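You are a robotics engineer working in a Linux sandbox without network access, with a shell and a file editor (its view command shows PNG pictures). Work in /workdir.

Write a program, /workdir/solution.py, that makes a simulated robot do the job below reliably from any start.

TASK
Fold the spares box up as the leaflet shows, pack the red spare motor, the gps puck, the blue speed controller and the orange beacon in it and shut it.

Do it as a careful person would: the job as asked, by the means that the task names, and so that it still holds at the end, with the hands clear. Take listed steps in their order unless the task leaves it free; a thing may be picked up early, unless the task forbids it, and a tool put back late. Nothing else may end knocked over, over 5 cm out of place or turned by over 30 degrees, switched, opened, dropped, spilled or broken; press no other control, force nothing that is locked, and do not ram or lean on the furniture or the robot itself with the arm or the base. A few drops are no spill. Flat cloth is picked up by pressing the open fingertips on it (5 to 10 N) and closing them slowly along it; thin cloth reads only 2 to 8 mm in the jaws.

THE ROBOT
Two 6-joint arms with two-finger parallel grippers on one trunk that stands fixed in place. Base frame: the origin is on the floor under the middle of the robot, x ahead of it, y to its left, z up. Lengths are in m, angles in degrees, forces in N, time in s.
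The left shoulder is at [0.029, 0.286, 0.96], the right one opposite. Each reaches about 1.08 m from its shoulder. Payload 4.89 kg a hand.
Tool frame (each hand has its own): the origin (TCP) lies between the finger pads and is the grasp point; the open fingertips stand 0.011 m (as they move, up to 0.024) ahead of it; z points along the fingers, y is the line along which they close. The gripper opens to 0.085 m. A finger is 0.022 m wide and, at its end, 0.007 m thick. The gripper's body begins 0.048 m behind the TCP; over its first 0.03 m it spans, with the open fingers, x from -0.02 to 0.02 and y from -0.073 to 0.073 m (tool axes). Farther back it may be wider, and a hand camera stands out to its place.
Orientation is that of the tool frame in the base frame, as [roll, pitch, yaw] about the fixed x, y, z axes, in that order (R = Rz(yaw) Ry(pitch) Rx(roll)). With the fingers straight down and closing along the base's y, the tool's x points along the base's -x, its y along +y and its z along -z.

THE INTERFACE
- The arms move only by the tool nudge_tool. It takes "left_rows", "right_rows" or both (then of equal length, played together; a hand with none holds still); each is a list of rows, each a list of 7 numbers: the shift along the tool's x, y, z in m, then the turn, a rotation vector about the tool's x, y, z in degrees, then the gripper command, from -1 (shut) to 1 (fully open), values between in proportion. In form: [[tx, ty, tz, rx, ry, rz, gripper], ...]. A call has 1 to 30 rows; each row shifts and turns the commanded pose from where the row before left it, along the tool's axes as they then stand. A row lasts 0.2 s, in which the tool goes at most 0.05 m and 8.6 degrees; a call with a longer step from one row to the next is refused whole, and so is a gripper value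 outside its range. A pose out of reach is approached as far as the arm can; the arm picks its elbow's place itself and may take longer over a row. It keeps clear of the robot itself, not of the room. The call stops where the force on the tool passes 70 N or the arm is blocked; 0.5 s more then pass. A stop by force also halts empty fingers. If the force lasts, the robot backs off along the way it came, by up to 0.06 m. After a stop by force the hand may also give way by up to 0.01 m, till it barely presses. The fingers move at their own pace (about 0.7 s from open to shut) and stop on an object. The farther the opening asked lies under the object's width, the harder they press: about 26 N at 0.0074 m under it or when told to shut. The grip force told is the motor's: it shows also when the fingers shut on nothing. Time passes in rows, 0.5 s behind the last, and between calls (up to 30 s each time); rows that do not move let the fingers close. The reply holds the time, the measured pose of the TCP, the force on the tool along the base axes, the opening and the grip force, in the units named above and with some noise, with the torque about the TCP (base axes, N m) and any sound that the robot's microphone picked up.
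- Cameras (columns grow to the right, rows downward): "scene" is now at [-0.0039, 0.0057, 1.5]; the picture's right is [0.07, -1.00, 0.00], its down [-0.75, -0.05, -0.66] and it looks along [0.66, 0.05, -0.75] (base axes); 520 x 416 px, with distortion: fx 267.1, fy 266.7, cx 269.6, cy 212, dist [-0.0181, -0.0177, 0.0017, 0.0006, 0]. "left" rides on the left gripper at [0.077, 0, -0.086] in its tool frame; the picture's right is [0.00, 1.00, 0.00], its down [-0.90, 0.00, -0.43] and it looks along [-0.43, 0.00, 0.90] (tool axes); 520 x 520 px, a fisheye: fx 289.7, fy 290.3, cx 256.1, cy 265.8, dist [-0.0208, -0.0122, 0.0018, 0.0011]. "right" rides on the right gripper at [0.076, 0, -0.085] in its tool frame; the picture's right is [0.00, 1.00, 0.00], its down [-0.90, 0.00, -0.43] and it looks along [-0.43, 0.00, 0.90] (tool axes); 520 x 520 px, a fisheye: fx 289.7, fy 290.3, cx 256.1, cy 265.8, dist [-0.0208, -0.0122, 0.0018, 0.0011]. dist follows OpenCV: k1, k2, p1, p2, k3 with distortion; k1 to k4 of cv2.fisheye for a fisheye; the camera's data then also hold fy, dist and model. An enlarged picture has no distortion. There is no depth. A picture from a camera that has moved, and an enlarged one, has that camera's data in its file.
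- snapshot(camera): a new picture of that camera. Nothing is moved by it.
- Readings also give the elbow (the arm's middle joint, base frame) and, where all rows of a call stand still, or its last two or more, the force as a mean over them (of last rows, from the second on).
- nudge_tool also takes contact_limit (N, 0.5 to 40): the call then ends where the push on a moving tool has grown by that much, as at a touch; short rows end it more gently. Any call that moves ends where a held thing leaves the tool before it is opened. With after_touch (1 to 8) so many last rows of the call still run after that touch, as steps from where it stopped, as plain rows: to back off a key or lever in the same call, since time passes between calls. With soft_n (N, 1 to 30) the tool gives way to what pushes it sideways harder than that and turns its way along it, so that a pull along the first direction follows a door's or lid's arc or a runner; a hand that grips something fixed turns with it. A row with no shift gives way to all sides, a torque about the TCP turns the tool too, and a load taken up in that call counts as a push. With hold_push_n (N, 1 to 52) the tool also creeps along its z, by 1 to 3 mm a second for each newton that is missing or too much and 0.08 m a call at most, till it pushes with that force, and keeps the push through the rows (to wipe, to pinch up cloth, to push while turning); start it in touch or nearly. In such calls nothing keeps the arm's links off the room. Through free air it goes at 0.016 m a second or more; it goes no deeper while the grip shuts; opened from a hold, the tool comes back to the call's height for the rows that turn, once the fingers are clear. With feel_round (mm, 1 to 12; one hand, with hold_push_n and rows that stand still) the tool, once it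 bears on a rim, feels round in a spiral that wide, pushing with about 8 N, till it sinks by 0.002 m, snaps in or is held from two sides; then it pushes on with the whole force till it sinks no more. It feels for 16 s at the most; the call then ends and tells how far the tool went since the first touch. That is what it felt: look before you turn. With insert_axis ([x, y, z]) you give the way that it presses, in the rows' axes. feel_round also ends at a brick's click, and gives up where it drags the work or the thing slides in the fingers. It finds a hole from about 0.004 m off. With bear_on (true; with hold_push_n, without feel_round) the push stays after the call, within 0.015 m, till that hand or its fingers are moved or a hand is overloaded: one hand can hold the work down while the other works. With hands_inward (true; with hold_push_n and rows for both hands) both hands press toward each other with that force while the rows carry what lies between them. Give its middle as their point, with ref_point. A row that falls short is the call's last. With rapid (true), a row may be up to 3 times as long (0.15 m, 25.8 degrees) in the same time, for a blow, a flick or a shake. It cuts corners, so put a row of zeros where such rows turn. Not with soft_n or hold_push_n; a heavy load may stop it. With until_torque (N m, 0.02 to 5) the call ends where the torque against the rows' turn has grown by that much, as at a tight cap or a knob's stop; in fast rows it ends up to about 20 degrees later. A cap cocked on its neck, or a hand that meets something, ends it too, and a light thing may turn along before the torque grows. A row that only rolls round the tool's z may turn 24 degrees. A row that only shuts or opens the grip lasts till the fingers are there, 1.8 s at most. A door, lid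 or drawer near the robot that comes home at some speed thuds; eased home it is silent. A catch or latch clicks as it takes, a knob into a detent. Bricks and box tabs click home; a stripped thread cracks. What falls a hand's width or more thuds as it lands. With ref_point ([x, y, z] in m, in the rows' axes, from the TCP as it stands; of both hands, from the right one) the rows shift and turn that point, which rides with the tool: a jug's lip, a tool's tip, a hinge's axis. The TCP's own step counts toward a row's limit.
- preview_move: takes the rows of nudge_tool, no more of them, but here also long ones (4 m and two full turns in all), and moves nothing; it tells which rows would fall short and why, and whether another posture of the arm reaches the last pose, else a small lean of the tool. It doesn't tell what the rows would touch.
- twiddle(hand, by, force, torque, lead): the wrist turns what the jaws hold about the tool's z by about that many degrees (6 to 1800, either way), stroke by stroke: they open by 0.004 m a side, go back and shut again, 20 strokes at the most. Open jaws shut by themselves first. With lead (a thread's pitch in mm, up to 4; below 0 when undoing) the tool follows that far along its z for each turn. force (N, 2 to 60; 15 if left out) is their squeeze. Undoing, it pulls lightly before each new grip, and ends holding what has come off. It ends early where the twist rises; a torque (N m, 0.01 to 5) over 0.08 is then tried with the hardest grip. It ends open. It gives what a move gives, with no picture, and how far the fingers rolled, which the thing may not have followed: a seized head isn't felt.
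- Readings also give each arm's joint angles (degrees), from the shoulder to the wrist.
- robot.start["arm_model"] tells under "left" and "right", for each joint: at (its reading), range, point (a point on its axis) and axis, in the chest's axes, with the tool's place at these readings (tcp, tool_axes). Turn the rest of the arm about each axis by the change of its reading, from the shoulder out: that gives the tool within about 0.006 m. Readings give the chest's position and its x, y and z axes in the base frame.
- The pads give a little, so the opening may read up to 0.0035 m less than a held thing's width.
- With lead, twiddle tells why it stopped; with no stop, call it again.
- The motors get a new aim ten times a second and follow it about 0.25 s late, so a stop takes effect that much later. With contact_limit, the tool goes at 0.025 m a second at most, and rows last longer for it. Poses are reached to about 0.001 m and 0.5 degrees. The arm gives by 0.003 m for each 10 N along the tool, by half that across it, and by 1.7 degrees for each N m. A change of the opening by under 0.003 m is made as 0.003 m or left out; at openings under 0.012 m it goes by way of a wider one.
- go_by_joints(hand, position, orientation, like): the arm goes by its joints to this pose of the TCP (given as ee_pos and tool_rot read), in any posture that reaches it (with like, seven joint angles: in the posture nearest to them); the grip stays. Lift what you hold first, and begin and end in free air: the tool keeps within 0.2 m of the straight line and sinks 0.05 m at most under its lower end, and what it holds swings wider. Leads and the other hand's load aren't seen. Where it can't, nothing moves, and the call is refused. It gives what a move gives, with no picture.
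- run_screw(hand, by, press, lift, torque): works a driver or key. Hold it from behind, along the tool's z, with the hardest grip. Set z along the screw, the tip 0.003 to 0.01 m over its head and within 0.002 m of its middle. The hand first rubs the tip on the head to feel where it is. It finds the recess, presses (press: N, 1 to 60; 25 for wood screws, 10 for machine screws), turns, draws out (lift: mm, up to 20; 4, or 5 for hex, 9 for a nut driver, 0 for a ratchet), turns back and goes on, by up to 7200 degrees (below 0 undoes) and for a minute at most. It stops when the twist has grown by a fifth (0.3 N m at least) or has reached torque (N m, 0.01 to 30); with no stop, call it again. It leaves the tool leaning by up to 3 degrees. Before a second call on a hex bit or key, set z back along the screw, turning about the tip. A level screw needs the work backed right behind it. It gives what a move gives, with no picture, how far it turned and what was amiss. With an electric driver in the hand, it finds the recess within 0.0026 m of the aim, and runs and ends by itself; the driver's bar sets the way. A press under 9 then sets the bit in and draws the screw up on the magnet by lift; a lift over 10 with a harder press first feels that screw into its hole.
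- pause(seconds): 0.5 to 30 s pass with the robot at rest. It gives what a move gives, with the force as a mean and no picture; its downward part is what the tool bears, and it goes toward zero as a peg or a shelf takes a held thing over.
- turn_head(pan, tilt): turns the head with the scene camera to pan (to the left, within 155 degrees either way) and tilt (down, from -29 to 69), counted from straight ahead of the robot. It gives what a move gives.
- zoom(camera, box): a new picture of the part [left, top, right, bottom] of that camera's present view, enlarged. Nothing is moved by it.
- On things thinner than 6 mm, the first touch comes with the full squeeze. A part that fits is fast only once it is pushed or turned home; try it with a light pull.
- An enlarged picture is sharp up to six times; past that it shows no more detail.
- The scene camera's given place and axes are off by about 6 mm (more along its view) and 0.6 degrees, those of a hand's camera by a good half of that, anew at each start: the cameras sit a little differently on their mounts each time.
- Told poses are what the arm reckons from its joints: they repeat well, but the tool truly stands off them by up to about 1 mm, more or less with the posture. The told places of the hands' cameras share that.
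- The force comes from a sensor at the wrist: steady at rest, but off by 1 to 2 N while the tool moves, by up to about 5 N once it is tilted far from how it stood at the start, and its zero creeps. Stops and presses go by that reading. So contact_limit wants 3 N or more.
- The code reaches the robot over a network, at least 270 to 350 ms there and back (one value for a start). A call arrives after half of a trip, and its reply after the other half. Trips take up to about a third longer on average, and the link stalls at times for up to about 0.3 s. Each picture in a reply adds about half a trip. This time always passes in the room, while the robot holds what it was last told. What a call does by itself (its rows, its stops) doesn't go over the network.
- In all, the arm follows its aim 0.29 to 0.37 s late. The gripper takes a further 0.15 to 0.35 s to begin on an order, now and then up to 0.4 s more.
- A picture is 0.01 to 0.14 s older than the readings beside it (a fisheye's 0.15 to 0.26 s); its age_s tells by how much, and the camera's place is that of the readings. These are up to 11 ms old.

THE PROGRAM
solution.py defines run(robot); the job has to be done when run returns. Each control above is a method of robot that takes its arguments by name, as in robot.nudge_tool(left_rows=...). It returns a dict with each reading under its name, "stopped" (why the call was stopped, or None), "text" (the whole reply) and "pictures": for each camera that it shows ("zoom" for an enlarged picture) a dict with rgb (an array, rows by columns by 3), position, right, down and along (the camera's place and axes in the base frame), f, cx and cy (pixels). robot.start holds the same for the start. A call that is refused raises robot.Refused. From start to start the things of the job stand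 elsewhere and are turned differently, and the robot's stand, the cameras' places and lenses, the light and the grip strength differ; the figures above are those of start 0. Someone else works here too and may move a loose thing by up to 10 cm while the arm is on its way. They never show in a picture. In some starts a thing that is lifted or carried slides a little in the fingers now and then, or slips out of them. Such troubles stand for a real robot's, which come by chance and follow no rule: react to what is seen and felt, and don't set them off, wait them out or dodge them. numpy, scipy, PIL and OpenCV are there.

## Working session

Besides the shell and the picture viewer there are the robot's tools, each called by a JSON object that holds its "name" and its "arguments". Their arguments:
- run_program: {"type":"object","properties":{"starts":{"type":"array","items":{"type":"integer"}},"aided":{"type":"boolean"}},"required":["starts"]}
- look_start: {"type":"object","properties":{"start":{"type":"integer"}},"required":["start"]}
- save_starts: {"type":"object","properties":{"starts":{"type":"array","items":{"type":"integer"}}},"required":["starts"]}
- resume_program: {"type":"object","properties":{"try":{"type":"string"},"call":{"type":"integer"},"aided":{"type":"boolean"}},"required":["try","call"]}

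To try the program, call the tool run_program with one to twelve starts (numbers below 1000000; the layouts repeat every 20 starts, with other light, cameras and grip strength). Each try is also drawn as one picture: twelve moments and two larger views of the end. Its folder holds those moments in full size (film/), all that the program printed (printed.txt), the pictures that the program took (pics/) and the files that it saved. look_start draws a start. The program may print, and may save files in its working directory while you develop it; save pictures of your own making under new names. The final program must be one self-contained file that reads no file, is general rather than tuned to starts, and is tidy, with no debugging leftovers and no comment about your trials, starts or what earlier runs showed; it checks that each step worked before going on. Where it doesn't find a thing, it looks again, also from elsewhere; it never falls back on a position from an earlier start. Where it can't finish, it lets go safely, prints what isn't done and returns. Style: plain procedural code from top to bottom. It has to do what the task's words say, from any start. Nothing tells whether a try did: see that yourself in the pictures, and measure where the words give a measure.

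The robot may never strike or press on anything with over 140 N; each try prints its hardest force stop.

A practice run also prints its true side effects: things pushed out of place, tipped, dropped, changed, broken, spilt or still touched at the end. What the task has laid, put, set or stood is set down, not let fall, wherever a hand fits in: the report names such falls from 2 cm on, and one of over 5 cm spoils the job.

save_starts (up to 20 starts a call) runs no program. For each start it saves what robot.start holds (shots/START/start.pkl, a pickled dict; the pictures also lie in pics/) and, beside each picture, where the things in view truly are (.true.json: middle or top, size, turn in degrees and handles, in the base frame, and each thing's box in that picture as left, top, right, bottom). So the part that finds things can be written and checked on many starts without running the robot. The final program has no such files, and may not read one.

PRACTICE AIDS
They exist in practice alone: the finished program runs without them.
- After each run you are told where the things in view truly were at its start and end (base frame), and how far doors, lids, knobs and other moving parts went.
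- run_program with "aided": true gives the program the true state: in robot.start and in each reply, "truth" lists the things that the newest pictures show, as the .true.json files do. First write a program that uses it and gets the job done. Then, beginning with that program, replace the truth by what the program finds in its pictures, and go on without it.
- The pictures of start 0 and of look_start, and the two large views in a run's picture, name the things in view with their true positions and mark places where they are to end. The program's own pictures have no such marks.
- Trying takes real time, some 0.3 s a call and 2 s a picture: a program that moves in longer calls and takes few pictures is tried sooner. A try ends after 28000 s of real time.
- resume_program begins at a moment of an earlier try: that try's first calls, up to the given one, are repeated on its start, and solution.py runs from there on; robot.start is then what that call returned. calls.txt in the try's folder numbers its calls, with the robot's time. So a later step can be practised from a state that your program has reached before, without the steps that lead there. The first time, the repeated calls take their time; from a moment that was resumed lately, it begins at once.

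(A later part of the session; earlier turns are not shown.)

```bash
cd /workdir; ls; wc -l src/*.py; cat dev/b.sh; cat src/a_head.py src/b_vision.py
```

```text
__pycache__
dev
final.py
pics
runs
shots
solution.py
src
start0
  124 src/a_head.py
  238 src/b_vision.py
  221 src/c_motion.py
  138 src/d_look.py
  243 src/e_spares.py
  244 src/f_fold.py
  135 src/g_main.py
 1343 total
cd /workdir; cat src/[a-g]_*.py > final.py; cat final.py dev/wrap.py $1 > solution.py; python3 -m py_compile solution.py; python3 -m pyflakes final.py 2>/dev/null; date; wc -l final.py
"""Fold the spares box as its leaflet shows, pack the four spares in it and shut it.

Lengths are in mm and angles in degrees, except where they go to or come from the robot.
The box frame has its origin on the table under the middle of the box's floor, Y toward the
lid, X toward the robot and Z up. It is a mirror image when the lid lies to the left.
"""
import cv2
import numpy as np
from scipy.spatial.transform import Rotation

HANDS = ('left', 'right')
SHUT, OPEN = 0.0, 85.0
SHOULDERS = {'left': (60, 420), 'right': (60, -420)}    # where each arm's upright first axis stands
LOW_REACH, HIGH_REACH = 885, 845                        # from there, at the table and well above it
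PARKING = {'left': (450, 400), 'right': (450, -400)}


class Trouble(Exception):
    """A step did not work out."""


def unit(degrees):
    return np.array([np.cos(np.radians(degrees)), np.sin(np.radians(degrees))])


def turn(vector):
    """Rotation matrix of a rotation vector in degrees."""
    return cv2.Rodrigues(np.radians(np.array(vector, float)))[0]


def wrap(degrees, period=360):
    return (degrees + period / 2) % period - period / 2


# ---------------------------------------------------------------- the shapes of the things

def mirrored(half):
    return half + [(-x, y) for x, y in reversed(half)]


def panel(parent, crease, away, outline):
    """A flat part that turns about a crease; its rim is sampled for matching with pictures."""
    corners = np.array(outline, float)
    rim, along = [], []
    for a, b in zip(corners, np.roll(corners, -1, 0)):
        length = np.linalg.norm(b - a)
        n = max(1, round(length / 5))
        rim += [a + (b - a) * (k + 0.5) / n for k in range(n)]
        along += [(b - a) / length] * n
    return {'parent': parent, 'crease': np.array([*crease, 1.5]), 'axis': np.array([away[1], -away[0], 0]),
            'corners': corners, 'rim': np.array(rim), 'along': np.array(along)}


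def blank_panels():
    """The cut of the box. Names ending in + lie toward the robot, those in - away from it."""
    tab = [(32, -178.2), (35, -181.2), (65, -181.2), (68, -178.2)]
    parts = {
        'floor': panel(None, (0, 76.6), (0, -1), mirrored([(91.5, -76.6), (91.5, 76.6)])),
        'front': panel('floor', (0, -76.6), (0, -1), mirrored([(91.5, -125.6), (91.5, -76.6)])),
        'top': panel('front', (0, -125.6), (0, -1), mirrored([(88, -132.5), (88, -125.6)])),
        'inner': panel('top', (0, -132.5), (0, -1), mirrored(tab + [(85, -178.2), (88, -132.5)])),
        'back': panel(None, (0, 76.6), (0, 1), mirrored([(89, 76.6), (89, 125.6)])),
        'lid': panel('back', (0, 125.6), (0, 1), mirrored([(87, 125.6), (87, 268.7)])),
        'flap': panel('lid', (0, 268.7), (0, 1), mirrored([(81, 268.7), (70, 308)]))}
    wing = [(87, 132), (101, 137.8), (113, 151), (122, 166), (127, 178), (127, 245), (87, 261)]
    for sx, a in ((1, '+'), (-1, '-')):
        side = [(91.5, -73.2), (139.5, -73.2), (139.5, 73.2), (91.5, 73.2)]
        parts['side' + a] = panel('floor', (91.5 * sx, 0), (sx, 0), [(sx * x, y) for x, y in side])
        parts['wing' + a] = panel('lid', (87 * sx, 0), (sx, 0), [(sx * x, y) for x, y in wing])
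        for sy, b, end in ((-1, 'front ear', 132), (1, 'back ear', 129.2)):
            ear = [(94.7, 73.2), (137.6, 73.2), (137.6, end - 19.3), (127.6, end), (94.7, end)]
            parts[b + a] = panel('side' + a, (0, 73.2 * sy), (0, sy), [(sx * x, sy * y) for x, y in ear])
    return parts


def block(length, width):
    return {'body': panel(None, (0, 0), (1, 0), mirrored([(length / 2, -width / 2), (length / 2, width / 2)]))}


def disc(diameter):
    return {'body': panel(None, (0, 0), (1, 0), [diameter / 2 * unit(a) for a in range(0, 360, 15)])}


# A thing holds its shape and all that is known of its place: x, y, z, yaw and its panels' angles.
BOX = {'name': 'spares box', 'panels': blank_panels(), 'height': 3, 'colour': 'card', 'z': 740.0, 'flip': 1}
BOX.update({name: 0.0 for name in BOX['panels']})
SPARES = [
    {'name': 'red spare motor', 'panels': disc(28), 'height': 16, 'size': (28, 28), 'colour': 'red'},
    {'name': 'gps puck', 'panels': disc(48), 'height': 15, 'size': (48, 48), 'colour': 'white'},
    {'name': 'blue speed controller', 'panels': block(52, 28), 'height': 15, 'size': (52, 28), 'colour': 'blue'},
    {'name': 'orange beacon', 'panels': block(44, 30), 'height': 18, 'size': (44, 30), 'colour': 'orange'}]
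TALLEST_SPARE = 22
TABLE = {}


def axes(thing):
    return turn([0, 0, thing['yaw']]) * [thing.get('flip', 1), 1, 1]


def origin(thing):
    return np.array([thing['x'], thing['y'], thing['z']])


def frames(thing):
    """For each panel the rotation and shift that take its flat outline to the base frame."""
    placed = {None: (axes(thing), origin(thing))}
    for name, part in thing['panels'].items():
        R, p = placed[part['parent']]
        fold = turn(thing.get(name, 0) * part['axis'])
        placed[name] = (R @ fold, p + R @ (part['crease'] - fold @ part['crease']))
    return placed


def surface(thing, key, slide=0):
    """Each panel's corners or rim points in the base frame, on its lower and on its upper face."""
    placed, out = frames(thing), []
    for name, part in thing['panels'].items():
        R, p = placed[name]
        flat = part[key] + slide * part['along'] if slide else part[key]
        lower = flat @ R[:, :2].T + p
        out.append(np.stack([lower, lower + thing['height'] * R[:, 2]], 1))
    return out


# ---------------------------------------------------------------- pictures

# How each camera sits off its told place: a shift and a rotation vector.
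MOUNTS = {name: np.zeros(6) for name in ('scene', 'left', 'right')}
TABLE_COLOUR = {}


def prepare(picture, camera, mount=np.eye(3)):
    """Adds to a picture its log colour ratios and the axes in which its camera is mounted."""
    log = np.log(cv2.GaussianBlur(np.asarray(picture['rgb'], np.float32), (0, 0), 0.6) + 6)
    return dict(picture, camera=camera, mount=mount,
                hue=np.dstack([log[..., 0] - log[..., 1], log[..., 1] - log[..., 2], log[..., 1]]))


def eye(picture):
    shift, tilt = MOUNTS[picture['camera']].reshape(2, 3) @ picture['mount'].T
    told = np.column_stack([picture['right'], picture['down'], picture['along']])
    return 1000 * np.array(picture['position']) + shift, turn(tilt) @ told


def project(picture, points):
    position, R = eye(picture)
    x, y, z = np.moveaxis((points - position) @ R, -1, 0)
    k = picture.get('dist')
    if picture.get('model') == 'fisheye':
        r = np.hypot(x, y) + 1e-9
        t = np.minimum(np.arctan2(r, z), 1.3)
        s = t * (1 + k[0] * t ** 2 + k[1] * t ** 4 + k[2] * t ** 6 + k[3] * t ** 8) / r
        u, v = x * s, y * s
    else:
        u, v = x / np.maximum(z, 1), y / np.maximum(z, 1)
        if k is not None:
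            r2 = np.minimum(u * u + v * v, 2)
            s = 1 + k[0] * r2 + k[1] * r2 ** 2 + k[4] * r2 ** 3
            u, v = (u * s + 2 * k[2] * u * v + k[3] * (r2 + 2 * u * u),
                    v * s + k[2] * (r2 + 2 * v * v) + 2 * k[3] * u * v)
    return np.stack([picture['f'] * u + picture['cx'], picture.get('fy', picture['f']) * v + picture['cy']], -1)


def sample(image, uv):
    uv = np.asarray(uv, np.float32)
    return cv2.remap(image, uv[..., 0], uv[..., 1], cv2.INTER_LINEAR, borderValue=0)


def plan_grid(middle, half, step, z):
    """A level grid of points; its rows run along the base's x and its columns along y."""
    a, b = (np.arange(-round(h / step), round(h / step) + 1) * step for h in half)
    x, y = np.meshgrid(middle[0] + a, middle[1] + b, indexing='ij')
    return np.dstack([x, y, np.full(x.shape, z)])


def against_table(picture):
    """The picture's colours less the table's, which is the least brown of the common colours there."""
    if picture['camera'] not in TABLE_COLOUR:
        grid = plan_grid(TABLE['middle'], TABLE['half'], 4, BOX['z'])
        seen = sample(picture['hue'], project(picture, grid)).reshape(-1, 3)
        seen = seen[seen[:, 2] >= np.percentile(seen[:, 2], 99) - 0.8]
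        levels = np.arange(-0.3, 0.9, 0.01)
        near = np.abs((seen[:, 0] + seen[:, 1])[:, None] - levels) < 0.04
        counts = near.sum(0)
        bare = np.argmax(counts * (levels < levels[np.argmax(counts > 0.25 * counts.max())] + 0.15))
        TABLE_COLOUR[picture['camera']] = np.median(seen[near[:, bare]], 0).astype(np.float32)
    return picture['hue'] - TABLE_COLOUR[picture['camera']]


def tone(picture, colour):
    """From 0 to 1, how much each pixel is of that colour; and which pixels are fit to tell."""
    if colour not in picture:
        red, yellow, light = np.moveaxis(against_table(picture), -1, 0)
        warmth = red + yellow
        floor = -1.1 if colour in ('card', 'white') else -9
        valid = cv2.morphologyEx(light, cv2.MORPH_CLOSE, np.ones((5, 5))) > floor
        if colour == 'card':
            value = warmth / 0.3
            valid &= (warmth < 0.9) & (warmth > -0.25)
        elif colour == 'white':
            value = np.minimum(-warmth / 0.1, (warmth + 0.3) / 0.05)
        elif colour == 'red':
            value = np.minimum((red - 0.15) / 0.3, (red - yellow - 0.1) / 0.3)
        elif colour == 'orange':
            value = np.minimum((warmth - 0.5) / 0.5, (yellow - 0.2) / 0.25)
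        else:
            value = (-warmth - 0.2) / 0.4
        valid &= picture['hue'][..., 2] > 2.3
        picture[colour] = np.clip(value, 0, 1).astype(np.float32), valid.astype(np.float32)
    return picture[colour]


def cut_edges(picture):
    """From 0 to 1, how sharply the brightness changes on the card, as it does along a standing edge."""
    light = picture['hue'][..., 2]
    slope = np.hypot(cv2.Sobel(light, cv2.CV_32F, 1, 0), cv2.Sobel(light, cv2.CV_32F, 0, 1))
    card = cv2.erode(np.uint8((light > 3) & (cv2.blur(tone(picture, 'card')[0], (5, 5)) > 0.5)), np.ones((5, 5)))
    return cv2.GaussianBlur(np.clip(slope / 0.8, 0, 1) * card, (0, 0), 1.5)


def silhouette(thing, picture, scale=1):
    mask = np.zeros(np.array(picture['hue'].shape[:2]) * scale, np.uint8)
    for points in surface(thing, 'corners'):
        ring = np.concatenate([points + (np.roll(points, 1, 0) - points) * t for t in (0, 0.25, 0.5, 0.75)])
        uv = (project(picture, ring.reshape(-1, 3)) + 0.5) * scale - 0.5
        hull = cv2.convexHull(np.round(np.clip(uv, -4000, 4000) * 16).astype(np.int32))
        cv2.fillConvexPoly(mask, hull, 1, shift=4)
    return mask


def outline_matches(thing, picture, reach):
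    """Rim points on the thing's outline, their outward normals and the edges seen within reach of them."""
    points = np.concatenate(surface(thing, 'rim'))
    uv = project(picture, points)
    step = project(picture, np.concatenate(surface(thing, 'rim', 1))[:, 0]) - uv[:, 0]
    normal = step[:, ::-1] * [1, -1] / (np.linalg.norm(step, axis=1, keepdims=True) + 1e-9)
    index = np.tile(np.arange(len(uv)), 2)
    normal = np.concatenate([normal, -normal])
    face = np.argmax(np.einsum('nfk,nk->nf', uv[index], normal), 1)
    at = uv[index, face]
    covered = sample(silhouette(thing, picture, 3),
                     (at[:, None] + normal[:, None] * np.array([-1.2, 1.2, 3, 5])[:, None] + 0.5) * 3 - 0.5)
    keep = (covered[:, 0] > 0) & (covered[:, 1:].max(1) == 0)
    index, face, at, normal = index[keep], face[keep], at[keep], normal[keep]
    if not len(index):
        return index, face, normal, at, 0
    pixels = reach * picture['f'] / np.linalg.norm(origin(thing) - eye(picture)[0])
    offsets = np.arange(-np.ceil(pixels) - 3, np.ceil(pixels) + 3.1, 0.5)
    line = at[:, None] + normal[:, None] * offsets[:, None]
    value, valid = tone(picture, thing['colour'])
    across = (normal[:, ::-1] * [1, -1])[:, None]
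    profile = sum(sample(value, line + s * across) for s in (-1.5, 0, 1.5)) / 3
    fit_to_tell = cv2.erode(sample(valid, line), np.ones((1, 13))) > 0.99
    kernel = np.array([[0.3, 0.6, 0.9, 1, 0.9, 0.5, 0, -0.5, -0.9, -1, -0.9, -0.6, -0.3]]) / 4.2
    fall = (cv2.filter2D(profile, -1, kernel) * fit_to_tell)[:, 5:-5]
    peak = np.argmax(fall[:, 1:-1], 1) + 1
    before, best, after = (fall[np.arange(len(peak)), peak + k] for k in (-1, 0, 1))
    found = (best > 0.4) & (best >= np.maximum(before, after)) & (np.minimum(before, after) > 0)
    offset = offsets[peak + 5] + 0.25 * (before - after) / np.minimum(before + after - 2 * best, -1e-6)
    visible = fit_to_tell[:, len(offsets) // 2].sum()
    return index[found], face[found], normal[found], (at + normal * offset[:, None])[found], visible


def fit(thing, pictures, free, cameras=False, reaches=(12, 6, 3, 2)):
    """Shifts the free values (name: expected spread) till the outline meets the pictures.

    Returns how many outline points agree, and which share of the visible ones they are.
    """
    slots = [(thing, name, spread) for name, spread in free.items()]
    for p in pictures:
        p['blur'] = 0.0
        slots.append((p, 'blur', 0.3 if thing is BOX else 1.0))
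    if cameras:
        for name in sorted({p['camera'] for p in pictures}):
            size = 1.0 if name == 'scene' else 0.5
            slots += [(MOUNTS[name], k, size * s) for k, s in enumerate((6, 6, 6, 0.5, 0.5, 0.5))]
    spread = np.array([s for _, _, s in slots], float)
    prior = np.array([holder[key] for holder, key, _ in slots], float)

    def misses(values):
        for (holder, key, _), v in zip(slots, values):
            holder[key] = v
        points = np.concatenate(surface(thing, 'rim'))
        return np.concatenate([((project(p, points[index, face]) - seen) * normal).sum(1) + p['blur']
                               for p, (index, face, normal, seen, _) in zip(pictures, matches)])

    values = prior.copy()
    for reach in reaches:
        matches = [outline_matches(thing, p, reach) for p in pictures]
        miss = misses(values)
        if len(miss) < 8:
            return 0, 0.0
        slope = np.column_stack([(misses(values + d) - miss) * 100 for d in np.diag(spread / 100)])
        off, change = (values - prior) / spread, np.zeros(len(slots))
        for width in np.geomspace(reach, reach / 3, 4):
            weight = 0.5 / (1 + ((miss + slope @ change) / width) ** 2)
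            change = np.linalg.solve(slope.T @ (slope * weight[:, None]) + np.eye(len(slots)),
                                     -slope.T @ (weight * miss) - off)
        values = values + change * spread
        miss = misses(values)
    agree = int((np.abs(miss) < 1.5).sum())
    return agree, agree / max(1, sum(m[4] for m in matches))


def search(thing, picture, middle, half, yaws, step):
    """Sets the thing where its shape best fits the picture's colours; returns how well (0 to 1)."""
    z = thing['z'] + thing['height'] * 0.7
    radius = max(np.abs(p[..., :2] - origin(thing)[:2]).max() for p in surface(thing, 'corners')) * 1.25 + 20
    radius = step * round(radius / step)
    grid = plan_grid(middle, np.array(half) + radius, step, z)
    value, valid = tone(picture, thing['colour'])
    seen = sample(value * valid, project(picture, grid))
    position = eye(picture)[0]
    best = (-1, None, None)
    for yaw in yaws:
        shape = np.zeros([round(2 * radius / step) + 1] * 2, np.uint8)
        for points in surface(dict(thing, yaw=yaw), 'corners'):
            points = points.reshape(-1, 3) - position
            flat = points[:, :2] * (z - position[2]) / points[:, 2:] + position[:2] - origin(thing)[:2]
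            cv2.fillConvexPoly(shape, cv2.convexHull(np.round((flat[:, ::-1] + radius) / step * 16).astype(np.int32)),
                               1, shift=4)
        band = np.ones([2 * round((20 if thing is BOX else 8) / step) + 1] * 2)
        ring = cv2.dilate(shape, band) - shape
        inside = shape - cv2.erode(shape, band) * 0.8 if thing is BOX else shape
        score = cv2.matchTemplate(seen, np.float32(inside / inside.sum() - ring / ring.sum()), cv2.TM_CCORR)
        i, j = np.unravel_index(np.argmax(score), score.shape)
        if score[i, j] > best[0]:
            best = (score[i, j], grid[i + shape.shape[0] // 2, j + shape.shape[0] // 2], yaw)
    thing['x'], thing['y'], thing['yaw'] = best[1][0], best[1][1], float(best[2])
    return best[0]


def find_table(picture):
    """Finds the near edge and the side edges of the table that the box lies on."""
    grid = plan_grid(TABLE['middle'], (400, 560), 4, BOX['z'])
    uv = project(picture, grid)
    red, yellow, light = np.moveaxis(against_table(picture), -1, 0)
    bare = sample(np.uint8((np.abs(red + yellow) < 0.11) & (light > -0.6)), uv)
    card = sample(silhouette(BOX, picture), uv)
    joined = cv2.morphologyEx(bare, cv2.MORPH_OPEN, np.ones((3, 3))) | cv2.dilate(card, np.ones((5, 5)))
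    labels = cv2.connectedComponents(joined)[1]
    top = (labels == np.bincount(labels[card > 0]).argmax()) & (bare > 0)
    first = int(np.percentile(top[:, top.sum(0) > 10].argmax(0), 25))
    band = top[first + 5:first + 75]
    near = grid[first, 0, 0]
    right = grid[0, int(np.percentile(band.argmax(1), 40)), 1]
    left = grid[0, -1 - int(np.percentile(band[:, ::-1].argmax(1), 40)), 1]
    TABLE.update(near=near, right=right, left=left, middle=np.array([near + 220, (left + right) / 2]),
                 half=np.array([220, (left - right) / 2]))


def find_spare(spare, picture, middle, half):
    """Looks for a spare in that region of the table; True if it is there."""
    guess = dict(spare, x=middle[0], y=middle[1], yaw=0.0)
    is_round = spare['size'][0] == spare['size'][1]
    if search(guess, picture, middle, half, [0] if is_round else range(0, 180, 10), 2) < 0.4:
        return False
    fit(guess, [picture], {'x': 5, 'y': 5, **({} if is_round else {'yaw': 6})}, reaches=(6, 4, 3))
    spare.update(guess)
    return True
```

```bash
cd /workdir; cat src/c_motion.py src/d_look.py
```

```text
# ---------------------------------------------------------------- moving the hands

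# A pose is (place of the TCP, rotation of the tool, opening). AIM holds each hand's commanded pose.
LINK = {'robot': None, 'reply': None, 'heard': ''}
AIM = {}


def call(control, **arguments):
    robot = LINK['robot']
    try:
        reply = getattr(robot, control)(**arguments)
    except robot.Refused as refusal:
        raise Trouble(f'{control} was refused: {refusal}')
    if 'left_ee_pos' in reply:
        LINK['reply'] = reply
    LINK['heard'] += ''.join(line for line in reply['text'].splitlines() if line.startswith('heard'))
    return reply


def measured(hand):
    reply = LINK['reply']
    return (1000 * np.array(reply[hand + '_ee_pos'], float),
            Rotation.from_euler('xyz', reply[hand + '_tool_rot'], degrees=True).as_matrix())


def opening(hand):
    return 1000 * LINK['reply'][hand + '_gripper_width']


def force(hand):
    """The force on a hand, in the box's axes."""
    reply = LINK['reply']
    return np.array(reply.get(hand + '_mean force', reply[hand + '_contact_force']), float) @ axes(BOX)


def finger_length(width):
    """How far the fingertips stand ahead of the TCP at that opening."""
    return np.sqrt(57.1 ** 2 - (width / 2 - 5.5) ** 2) - 33


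def upright(camera):
    """Fingers straight down, with the camera toward that azimuth."""
    c, s = unit(camera)
    return np.array([[c, s, 0], [s, -c, 0], [0, 0, -1.0]])


def leaning(toward, tilt, camera):
    """Like upright, with the gripper's body leaning toward an azimuth."""
    return turn([*(tilt * unit(toward + 90)), 0]) @ upright(camera)


def on_table(x, y, height, camera, width):
    """The upright pose whose fingertips are that high over a place of the table."""
    return np.array([x, y, BOX['z'] + height + finger_length(width)]), upright(camera), width


def at(point, R, spot=(0, 0, 0), width=SHUT):
    """The pose that puts a spot of the fingertips (tool axes, from their middle) on a box-frame point."""
    tcp = np.array(point, float) - R @ (np.array(spot, float) + [0, 0, finger_length(width)])
    return origin(BOX) + axes(BOX) @ tcp, axes(BOX) @ R * [1, BOX['flip'], 1], width


def shifted(hand, by, width=None):
    place, R, now = AIM[hand]
    return place + axes(BOX) @ np.array(by, float), R, now if width is None else width


def tip_height(hand):
    place, R = measured(hand)
    return place[2] + R[2, 2] * finger_length(AIM[hand][2]) - BOX['z']


def between(a, b, t):
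    return a[0] + (b[0] - a[0]) * t, a[1] @ turn(t * twist(a, b)), b[2]


def twist(a, b):
    return Rotation.from_matrix(a[1].T @ b[1]).as_rotvec(degrees=True)


def distance(a, b):
    return np.linalg.norm(b[0] - a[0]) + 5 * np.linalg.norm(twist(a, b))


def rows(start, path):
    return [[*(a[1].T @ (b[0] - a[0]) / 1000).tolist(), *twist(a, b).tolist(), float(2 * b[2] / OPEN - 1)]
            for a, b in zip([start] + path, path)]


def nearest_on(path, place):
    poses = [between(a, b, np.clip((place - a[0]) @ (b[0] - a[0]) / max(np.sum((b[0] - a[0]) ** 2), 1e-9), 0, 1))
             for a, b in zip(path, path[1:])]
    return min(poses, key=lambda pose: np.linalg.norm(pose[0] - place))


def move(ways, step=40.0, angle=8.0, still=0, **options):
    """Moves hands together, each to a pose or through a list of poses. True if a touch ended it."""
    ways = {hand: [way] if isinstance(way, tuple) else way for hand, way in ways.items()}
    paths, last = {hand: [] for hand in ways}, {hand: AIM[hand] for hand in ways}
    for k in range(max(map(len, ways.values()))):
        goals = {hand: way[min(k, len(way) - 1)] for hand, way in ways.items()}
        n = max(1, int(np.ceil(max(max(np.linalg.norm(goals[h][0] - last[h][0]) / step,
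                                       np.linalg.norm(twist(last[h], goals[h])) / angle) for h in ways) - 1e-6)))
        for hand in ways:
            paths[hand] += [between(last[hand], goals[hand], i / n) for i in range(1, n + 1)]
        last = goals
    paths = {hand: path + path[-1:] * still for hand, path in paths.items()}
    for first in range(0, len(next(iter(paths.values()))), 30):
        parts = {hand: path[first:first + 30] for hand, path in paths.items()}
        reply = call('nudge_tool', **{hand + '_rows': rows(AIM[hand], parts[hand]) for hand in ways}, **options)
        if reply['stopped'] and 'as was asked' in reply['stopped']:
            for hand in ways:
                AIM[hand] = nearest_on([AIM[hand]] + parts[hand], measured(hand)[0])
            return True
        stop = reply['stopped'] or ('a pose was out of reach' if 'out of reach' in reply['text'] else '')
        if not stop:
            AIM.update({hand: parts[hand][-1] for hand in ways})
            continue
        take_stock()
        # Open fingers that spring back from a press look to the robot as if they had lost something.
        if 'left the tool' in stop and any(f'({h} hand)' in stop and AIM[h][2] > SHUT for h in HANDS):
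            done = first + np.argmin(sum(np.array([distance(p, AIM[h]) for p in parts[h]]) for h in ways))
            return move({hand: paths[hand][done:] for hand in ways}, step, angle, **options)
        raise Trouble(stop.split(';')[0])
    return False


def rest(hand, rows_long=3):
    move({hand: AIM[hand]}, still=rows_long - 1)


def lean_and_roll(hand, R):
    """Splits an orientation into its lean and its camera's azimuth, counted within the wrist's range."""
    axis = np.cross([0, 0, -1], R[:, 2])
    lean = axis * np.degrees(np.arctan2(np.linalg.norm(axis), -R[2, 2])) / max(np.linalg.norm(axis), 1e-9)
    x = turn(-lean) @ R[:, 0]
    middle = 155 if hand == 'left' else -155
    return np.array([*lean, middle + wrap(np.degrees(np.arctan2(x[1], x[0])) - middle)])


def swing(hand, a, b):
    """The way from one pose to another that keeps the wrist off its limit."""
    start, end = lean_and_roll(hand, a[1]), lean_and_roll(hand, b[1])
    n = int(max(np.linalg.norm(b[0] - a[0]) / 48, np.linalg.norm(end - start) / 8.3)) + 1
    way = []
    for t in np.arange(1, n + 1) / n:
        v = start + (end - start) * t
        way.append((a[0] + (b[0] - a[0]) * t, turn(v[:3]) @ upright(v[3]), b[2]))
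    return way


def raised(pose, height):
    return np.array([*pose[0][:2], max(pose[0][2], BOX['z'] + height)]), pose[1], pose[2]


def overhead(hand, pose, height):
    """The pose raised to that height, and drawn in if the arm would not reach it up there."""
    place, R, width = raised(pose, height)
    out = np.append(place[:2] - SHOULDERS[hand], 0)
    return place - out * max(0, 1 - HIGH_REACH / np.linalg.norm(out)), R, width


def travel(goals, height, still=0):
    """Takes hands up to that height of the TCP, across, and down to their goals."""
    ups = {hand: overhead(hand, AIM[hand], height) for hand in goals}
    across = {hand: swing(hand, ups[hand], overhead(hand, goal, height)) for hand, goal in goals.items()}
    n = max(map(len, across.values()))
    move({hand: [ups[hand]] + way + way[-1:] * (n - len(way)) + [goals[hand]] for hand, way in across.items()},
         step=49, angle=8.5, still=still)


def take_stock():
    """Forgets what presses and stops have done to the commanded poses."""
    for hand in HANDS:
        AIM[hand] = (*measured(hand), AIM[hand][2])


def parking():
    return {hand: on_table(*PARKING[hand], 240, 180, SHUT) for hand in HANDS}


def stand_aside():
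    travel(parking(), 260)
    take_stock()


def low_edge(R):
    """The lowest spot of leaning fingertips."""
    return -11 * np.sign(round(R[2, 0], 3)), 0, 0


def hold_down(hand, newtons):
    """Lowers a hand that hovers just over the card, and leaves it bearing on it."""
    if not move({hand: shifted(hand, (0, 0, -17))}, step=2, contact_limit=4):
        raise Trouble('the holding hand met nothing')
    fingers = AIM[hand][1][:, 2] @ axes(BOX)
    push = np.array([0, 0, -0.8 * newtons])
    move({hand: shifted(hand, 0.2 * push + 0.23 * (push @ fingers) * fingers)}, step=4)
    move({hand: AIM[hand]}, still=3, hold_push_n=newtons, bear_on=True, insert_axis=(-AIM[hand][1][2]).tolist())


def touch_down(hand, depth):
    """Lowers a hand till it touches, by that much at most; returns the fingertips' height."""
    if not move({hand: shifted(hand, (0, 0, -depth))}, step=2, contact_limit=3):
        raise Trouble('the fingers met nothing below them')
    return tip_height(hand)


def push_until(hand, direction, newtons, zero):
    """Shifts a hand that way till it pushes so hard; returns how far it went."""
    total = 0
    for _ in range(6):
        missing = newtons + (force(hand) - zero) @ direction
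        if abs(missing) < 2:
            return total
        shift = np.clip(missing / 3.3, -3, 3)
        move({hand: shifted(hand, shift * np.array(direction))}, still=3)
        total += shift
    raise Trouble('the card did not stand against the finger')


# ---------------------------------------------------------------- keeping track of the box

ROLE = {}       # which hand works at the box's 'front' and which at its 'rear'
PLACE = {'x': 10, 'y': 10, 'yaw': 3}


def head_picture(middle, half):
    """An enlarged picture of the head camera that spans about twice half round that point."""
    whole = LINK['scene']
    u, v = project(whole, np.array(middle, float))
    w = half * whole['f'] / np.linalg.norm(middle - eye(whole)[0])
    high, wide = whole['hue'].shape[:2]
    box = [max(0, u - w), max(0, v - 0.8 * w), min(wide, u + w), min(high, v + 0.8 * w)]
    return prepare(call('zoom', camera='scene', box=[float(b) for b in box])['pictures']['zoom'], 'scene')


def hand_picture(hand):
    return prepare(call('snapshot', camera=hand)['pictures'][hand], hand, measured(hand)[1])


def box_picture():
    return head_picture(origin(BOX) + axes(BOX) @ [0, 65, 30], 320)


def table_picture():
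    return head_picture(np.array([*TABLE['middle'], BOX['z']]), 490)


def locate(pictures):
    """Brings the box's place up to date, searching more widely if it is not where it was."""
    before = dict(BOX)
    if fit(BOX, pictures, PLACE)[1] > 0.55:
        return
    for picture in (pictures[0], None):
        BOX.update(before)
        picture = picture or table_picture()
        search(BOX, picture, origin(BOX), (150, 150), BOX['yaw'] + np.arange(-45, 46, 3), 4)
        if fit(BOX, [picture], PLACE)[1] > 0.4:
            return
    BOX.update(before)
    raise Trouble('the box is not to be seen')


def sweep(name, angles, pictures):
    """Sets a panel to the angle that suits the pictures best; if many do, to the one nearest its own."""
    expected, scores = BOX[name], []
    # The print on the lid would pass for edges.
    edges = [cut_edges(picture) * (name not in ('back', 'lid')) for picture in pictures]
    for angle in angles:
        BOX[name], score = float(angle), -0.15 * abs(angle - expected)
        rim = surface(BOX, 'rim')[list(BOX['panels']).index(name)]
        for picture, edge in zip(pictures, edges):
            value, valid = tone(picture, 'card')
            score += np.sum(silhouette(BOX, picture) * valid * (2 * value - 1))
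            score += 5 * np.sum(sample(edge, project(picture, rim)))
        scores.append(score)
    BOX[name] = float(angles[np.argmax(scores)])


def box_height():
    return max(points[..., 2].max() for points in surface(BOX, 'corners')) - BOX['z']


def stand_back(height):
    """Lifts both hands off the work, to where their cameras see the box from above."""
    travel({ROLE['front']: at((0, -40, height), upright(-90)), ROLE['rear']: at((0, 190, height), upright(90))},
           height + 24, still=2)
    take_stock()


def survey(names):
    """Looks from three sides; measures the box's place and the angles of the named panels."""
    stand_back(185 if BOX['back'] < 8 else 215 if BOX['lid'] < 8 else 260)
    pictures = [box_picture()] + [hand_picture(hand) for hand in HANDS]
    locate(pictures)
    for name in names:
        sweep(name, np.arange(-20 if 'ear' in name else 0, 131, 4), pictures)
    return fit(BOX, pictures, {**PLACE, **{name: 4 for name in names}}, reaches=(5, 3, 2))[1]


def approach(goals, height):
    """Travels to poses at the box, and makes sure on the way that it has not been moved."""
    travel({hand: raised(goal, height) for hand, goal in goals.items()}, height)
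    before = dict(BOX)
    locate([box_picture()])
    if np.linalg.norm(origin(BOX) - origin(before)) > 4 or abs(BOX['yaw'] - before['yaw']) > 2:
        raise Trouble('the box has been moved')
    BOX.update(before)
    move(goals, step=30)


def find_box():
    """Finds the flat box, turning the head if need be."""
    stand_aside()
    for pan in (0, 30, -30):
        call('turn_head', pan=pan, tilt=50)
        LINK['scene'] = prepare(call('snapshot', camera='scene')['pictures']['scene'], 'scene')
        TABLE.clear()
        TABLE.update(middle=560 * unit(pan), half=(170, 260))
        TABLE_COLOUR.clear()
        picture = table_picture()
        BOX.update(x=TABLE['middle'][0], y=TABLE['middle'][1], yaw=0.0)
        search(BOX, picture, TABLE['middle'], (250, 300), np.arange(0, 360, 5), 6)
        if fit(BOX, [picture], {**PLACE, 'z': 20}, reaches=(20, 12, 8, 5, 4))[1] > 0.6:
            break
    else:
        raise Trouble('the flat box is not to be seen')
    BOX['flip'] = -1 if axes(BOX)[1, 1] > 0 else 1
    ROLE['front'], ROLE['rear'] = HANDS[::BOX['flip']]


def feel_table():
    """Measures the table's height by a touch on the flat box."""
    hand = ROLE['front']
    travel({hand: at((0, 0, 40), upright(0))}, 150)
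    locate([box_picture()])
    move({hand: at((0, 0, 30), upright(0))})
    BOX['z'] += touch_down(hand, 60) - BOX['height']
    for spare in SPARES:
        spare['z'] = BOX['z']


def calibrate():
    """Learns how the three cameras sit, from views of the flat box with the hands turned two ways."""
    travel({ROLE['front']: at((-30, -65, 180), upright(0)), ROLE['rear']: at((-30, 195, 180), upright(0))},
           200, still=3)
    pictures = [hand_picture(hand) for hand in HANDS]
    stand_back(185)
    pictures += [hand_picture(hand) for hand in HANDS] + [box_picture()]
    search(BOX, pictures[0], origin(BOX), (40, 40), [BOX['yaw']], 3)
    fit(BOX, pictures, PLACE, cameras=True, reaches=(20, 14, 10, 8, 8, 8))
    # The arms' own errors differ with their posture, so the last word goes to the views used from here on.
    if fit(BOX, pictures[2:], {}, cameras=True, reaches=(6, 4, 3, 2))[1] < 0.7:
        for mount in MOUNTS.values():
            mount[:] = 0
        raise Trouble('the views of the box do not agree')
```

```bash
cd /workdir; cat src/e_spares.py
```

```text
# ---------------------------------------------------------------- moving the spares

# A zone is (thing, X from, X to, Y from, Y to, height): a block that is fixed in the thing's frame.
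FLAT_BOX = [(BOX, -140, 140, -133, 262, 3), (BOX, -88, 88, -182, 308, 3)]
FINGER_ROOM = [(BOX, -168, 168, -13, 13, 3), (BOX, -157, 157, 198, 224, 3), (BOX, -13, 13, -210, 338, 3)]
OPEN_BOX = [(BOX, -94, -89, -79, 79, 52), (BOX, 89, 94, -79, 79, 52), (BOX, -94, 94, -79, -67, 52),
            (BOX, -94, 94, 70, 130, 52), (BOX, -90, 90, 100, 170, 120), (BOX, -90, 90, 140, 230, 175)]


def zone_of(spare):
    length, width = spare['size']
    return spare, -length / 2, length / 2, -width / 2, width / 2, TALLEST_SPARE


def zones_but(spare):
    return [zone_of(other) for other in SPARES if other is not spare]


def radius(spare):
    length, width = spare['size']
    return length / 2 if length == width else np.hypot(length, width) / 2


def local(thing, points):
    return (np.asarray(points, float)[..., :2] - origin(thing)[:2]) @ axes(thing)[:2, :2]


def gap(points, zones, frame=None):
    """The level distance from each point to the nearest zone."""
    gaps = [np.full(np.shape(points)[:-1], 999.0)]
    for thing, x0, x1, y0, y1, _ in zones:
        p = local(frame or thing, points)
        gaps.append(np.linalg.norm(p - np.clip(p, (x0, y0), (x1, y1)), axis=-1))
    return np.min(gaps, 0)


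def room_for_gripper(place, camera, width, tips, zones):
    """How far the upright gripper, with its fingertips that high, stays from the zones."""
    parts = [(82, 0, 30, 107), (-43, 0, 25, 108), (0, 0, 45, 100)]
    for side in (-1, 1):
        parts += [(0, side * (width / 2 + 3), 11, 0), (0, side * (width / 2 + 17), 14, 42), (0, side * 60, 18, 80)]
    return np.min([gap(place + x * unit(camera) + y * unit(camera + 90), [z for z in zones if z[5] > tips + up]) - size
                   for x, y, size, up in parts], 0)


def hand_for(*places):
    """The hand that stays farthest from its reach's end and from the other, parked hand; and how far."""
    slack = {hand: min(min(LOW_REACH - np.linalg.norm(place[:2] - SHOULDERS[hand]),
                           np.linalg.norm(place[:2] - PARKING[other]) - 220) for place in places)
             for hand, other in (HANDS, HANDS[::-1])}
    return max(slack.items(), key=lambda item: item[1])


def best_grasp(spare, hand, zones):
    """The camera's azimuth and the spare's width for the grasp that has most room."""
    length, width = spare['size']
    if length == width:
        grasps = [(camera, width) for camera in range(0, 360, 15)]
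    else:
        grasps = [(spare['yaw'] + a, length if a % 180 else width) for a in (0, 90, 180, 270)]

    def merit(grasp):
        camera, across = grasp
        room = room_for_gripper(origin(spare)[:2], camera, across + 18, 4, zones)
        off = abs(wrap(camera - (165 if hand == 'left' else -165)))
        return min(room, 12) - 0.03 * off - 20 * (off > 140) - 5 * (across > width)
    return max(grasps, key=merit)


def find_spares(spares):
    """Finds the spares on the table with the head camera, or else with a hand's."""
    picture = table_picture()
    for spare in spares:
        if not find_spare(spare, picture, TABLE['middle'] + (30, 0), TABLE['half'] + (40, 15)):
            look_closer(spare)


def look_closer(spare):
    for dx in (100, -60):
        goals = {hand: on_table(TABLE['middle'][0] + dx, TABLE['middle'][1] + 220 * side, 260, 180, SHUT)
                 for hand, side in zip(HANDS, (1, -1))}
        travel(goals, 280, still=2)
        for hand in HANDS:
            if find_spare(spare, hand_picture(hand), TABLE['middle'] + (30, 0), TABLE['half'] + (40, 15)):
                return
    raise Trouble(f'the {spare["name"]} is not to be seen')


def pick_up(spare, hand, zones, height):
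    """Grips a spare where it lies, coming in at that height; returns the camera's azimuth and the width."""
    camera, width = best_grasp(spare, hand, zones)
    look = 75
    while room_for_gripper(origin(spare)[:2], camera, width + 20, look - 10, zones) < 0:
        look += 20
    travel({**parking(), hand: on_table(spare['x'], spare['y'], look, camera, width + 20)}, height, still=2)
    take_stock()
    if not find_spare(spare, hand_picture(hand), origin(spare), (25, 25)):
        raise Trouble(f'the {spare["name"]} is no longer there')
    camera, width = best_grasp(spare, hand, zones)
    move({hand: swing(hand, AIM[hand], on_table(spare['x'], spare['y'], look, camera, width + 20))}, angle=8.5)
    lying = spare['z'] - BOX['z']
    if room_for_gripper(origin(spare)[:2], camera, width + 20, lying + 3, zones) > 3:
        move({hand: on_table(spare['x'], spare['y'], lying + TALLEST_SPARE + 12, camera, width + 20)}, step=25)
    place, R, _ = on_table(spare['x'], spare['y'], lying + 3, camera, width)
    if move({hand: (place, R, width + 20)}, step=5, contact_limit=8) and tip_height(hand) > lying + 11:
        raise Trouble(f'the fingers did not get down beside the {spare["name"]}')
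    move({hand: shifted(hand, (0, 0, 0), SHUT)}, still=5)
    if not 12 < opening(hand) < width + 6:
        move({hand: shifted(hand, (0, 0, 0), width + 20)}, still=4)
        raise Trouble(f'the grip missed the {spare["name"]}')
    return camera, opening(hand)


def carry(spare, hand, width, cameras, target, zones):
    """Takes a gripped spare to just over the target, never higher than what lies in between demands."""
    start = origin(spare)[:2]
    first, last = (lean_and_roll(hand, upright(camera))[3] for camera in cameras)
    stops = []
    for t in np.linspace(0, 1, int(max(np.linalg.norm(target - start) / 20, abs(last - first) / 8)) + 2):
        place, camera, height = start + (target - start) * t, first + (last - first) * t, 0
        while min(room_for_gripper(place, camera, width, height, zones),
                  gap(place, [z for z in zones if z[5] > height]) - radius(spare)) < 5:
            height += 6
        stops.append((*place, height + 20, camera))
    way = [on_table(x, y, max(stop[2] for stop in stops[max(0, k - 1):k + 2]), camera, width)
           for k, (x, y, _, camera) in enumerate(stops)] + [on_table(*target, 21, last, width)]
    move({hand: [(place, R, SHUT) for place, R, _ in way]}, step=30, angle=8.5)
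    if opening(hand) < 10:
        raise Trouble(f'the {spare["name"]} has slipped from the fingers')


def set_down():
    """If a hand holds something, lowers that till it stands, and lets go."""
    for hand in HANDS:
        width = opening(hand)
        if AIM[hand][2] == SHUT and width > 10:
            move({hand: shifted(hand, (0, 0, -tip_height(hand) - 3))}, step=3, contact_limit=4)
            move({hand: shifted(hand, (0, 0, 0), min(width + 12, OPEN))}, still=4)
            move({hand: shifted(hand, (0, 0, 60))}, step=20)


def lie_on_the_way(goal, points):
    """The distance from points to what the flat box covers on its way to the goal, and needs there."""
    gaps = [gap(points, FINGER_ROOM, goal)]
    for t in np.linspace(0, 1, 8):
        gaps.append(gap(points, FLAT_BOX, part_way(goal, t)))
    return np.min(gaps, 0)


def part_way(goal, t):
    return dict(BOX, x=BOX['x'] + (goal['x'] - BOX['x']) * t, y=BOX['y'] + (goal['y'] - BOX['y']) * t,
                yaw=BOX['yaw'] + wrap(goal['yaw'] - BOX['yaw']) * t)


def in_the_way(goal):
    return [spare for spare in SPARES if lie_on_the_way(goal, origin(spare)) < radius(spare) + 10]


def work_place():
    """Where to fold: square to the table, just inside its near edge, with the fewest spares in the way."""
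    flip = BOX['flip']
    middles = np.arange(max(TABLE['right'] + 280, -70), min(TABLE['left'] - 280, 70) + 1, 5)
    goals = [dict(BOX, x=max(TABLE['near'] + 158, 505), y=y + 65 * flip, yaw=180.0 if flip > 0 else 0.0)
             for y in (middles if len(middles) else [TABLE['middle'][1]])]
    return min(goals, key=lambda g: 300 * len(in_the_way(g)) + abs(g['y'] - 65 * flip) + 0.2 * abs(g['y'] - BOX['y']))


def put_aside(spare, goal):
    """Moves a spare to the nearest free spot of the table that the box will not need."""
    spots = plan_grid((TABLE['near'] + 175, TABLE['middle'][1]), (135, TABLE['half'][1] - 32), 8, 0)
    spots = spots.reshape(-1, 3)[:, :2]
    room = np.minimum(lie_on_the_way(goal, spots) - 20, gap(spots, zones_but(spare)) - 35) - radius(spare)
    room = np.minimum(room, [5 * hand_for(origin(spare), spot)[1] for spot in spots])
    spot = spots[np.argmax(np.minimum(room, 0) - 0.02 * np.linalg.norm(spots - origin(spare)[:2], axis=1))]
    hand = hand_for(origin(spare), spot)[0]
    zones = zones_but(spare) + [(BOX, -140, 140, -133, 308, box_height())]
    camera, width = pick_up(spare, hand, zones, box_height() + 150)
    carry(spare, hand, width, (camera, camera), spot, zones)


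def clear_the_way(goal):
    """Puts aside the spares that lie where the box or the fingers have to go."""
    for _ in range(10):
        if not in_the_way(goal):
            return
        try:
            put_aside(in_the_way(goal)[0], goal)
        except Trouble as trouble:
            print(f'While making room: {trouble}.')
        set_down()
        stand_aside()
        find_spares(SPARES)
    raise Trouble('there is no room to fold')


def is_near(goal, slack=1):
    off = np.abs([*local(goal, origin(BOX)), wrap(BOX['yaw'] - goal['yaw'])])
    return bool(np.all(off < slack * np.array([5, 10, 2])))


def slide_box(goal):
    """Slides the box with a fingertip near each end, till it lies at the goal."""
    spots = {ROLE['front']: ((0, -110 if BOX['front'] < 5 else -20), -90), ROLE['rear']: ((0, 245), 90)}
    for _ in range(8):
        locate([box_picture()])
        if is_near(goal):
            return
        approach({hand: at((*spot, 10), upright(camera)) for hand, (spot, camera) in spots.items()}, 90)
        move({hand: shifted(hand, (0, 0, -9.5)) for hand in spots}, step=4, still=1)
        # The fingers slip on the card, most of all in turning it, so they go farther than it has to.
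        pivot = axes(BOX) @ [0, 65, 0]
        shift = 1.4 * (origin(goal) + axes(goal) @ [0, 65, 0] - origin(BOX) - pivot)
        spin = 1.9 * wrap(goal['yaw'] - BOX['yaw'])
        share = min(1, 130 / (np.linalg.norm(shift) + 3 * abs(spin)))
        middle = origin(BOX) + pivot
        move({hand: [(middle + t * shift + turn([0, 0, t * spin]) @ (AIM[hand][0] - middle),
                      turn([0, 0, t * spin / 2]) @ AIM[hand][1], SHUT) for t in np.linspace(0, share, 5)[1:]]
              for hand in spots}, step=10, hold_push_n=6)
        move({hand: shifted(hand, (0, 0, 70)) for hand in spots}, step=25, still=2)
        take_stock()
        BOX.update(part_way(goal, 0.9 * share))
        search(BOX, box_picture(), origin(BOX), (80, 80), BOX['yaw'] + np.arange(-24, 25, 3), 4)
    locate([box_picture()])
    if not is_near(goal, 2):
        raise Trouble('the box does not slide into place')


def make_room():
    """Clears the table round the box, and slides the box to its work place unless it lies near enough."""
    stand_aside()
    picture = table_picture()
    locate([picture])
    if 'near' not in TABLE:
        find_table(picture)
    find_spares(SPARES)
    goal = work_place()
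    started = BOX['side+'] > 8
    if started and (BOX['floor'] > 8 or is_near(dict(goal, y=BOX['y']), 3) and abs(BOX['y'] - goal['y']) < 60):
        goal = dict(BOX)
    clear_the_way(goal)
    slide_box(goal)
```

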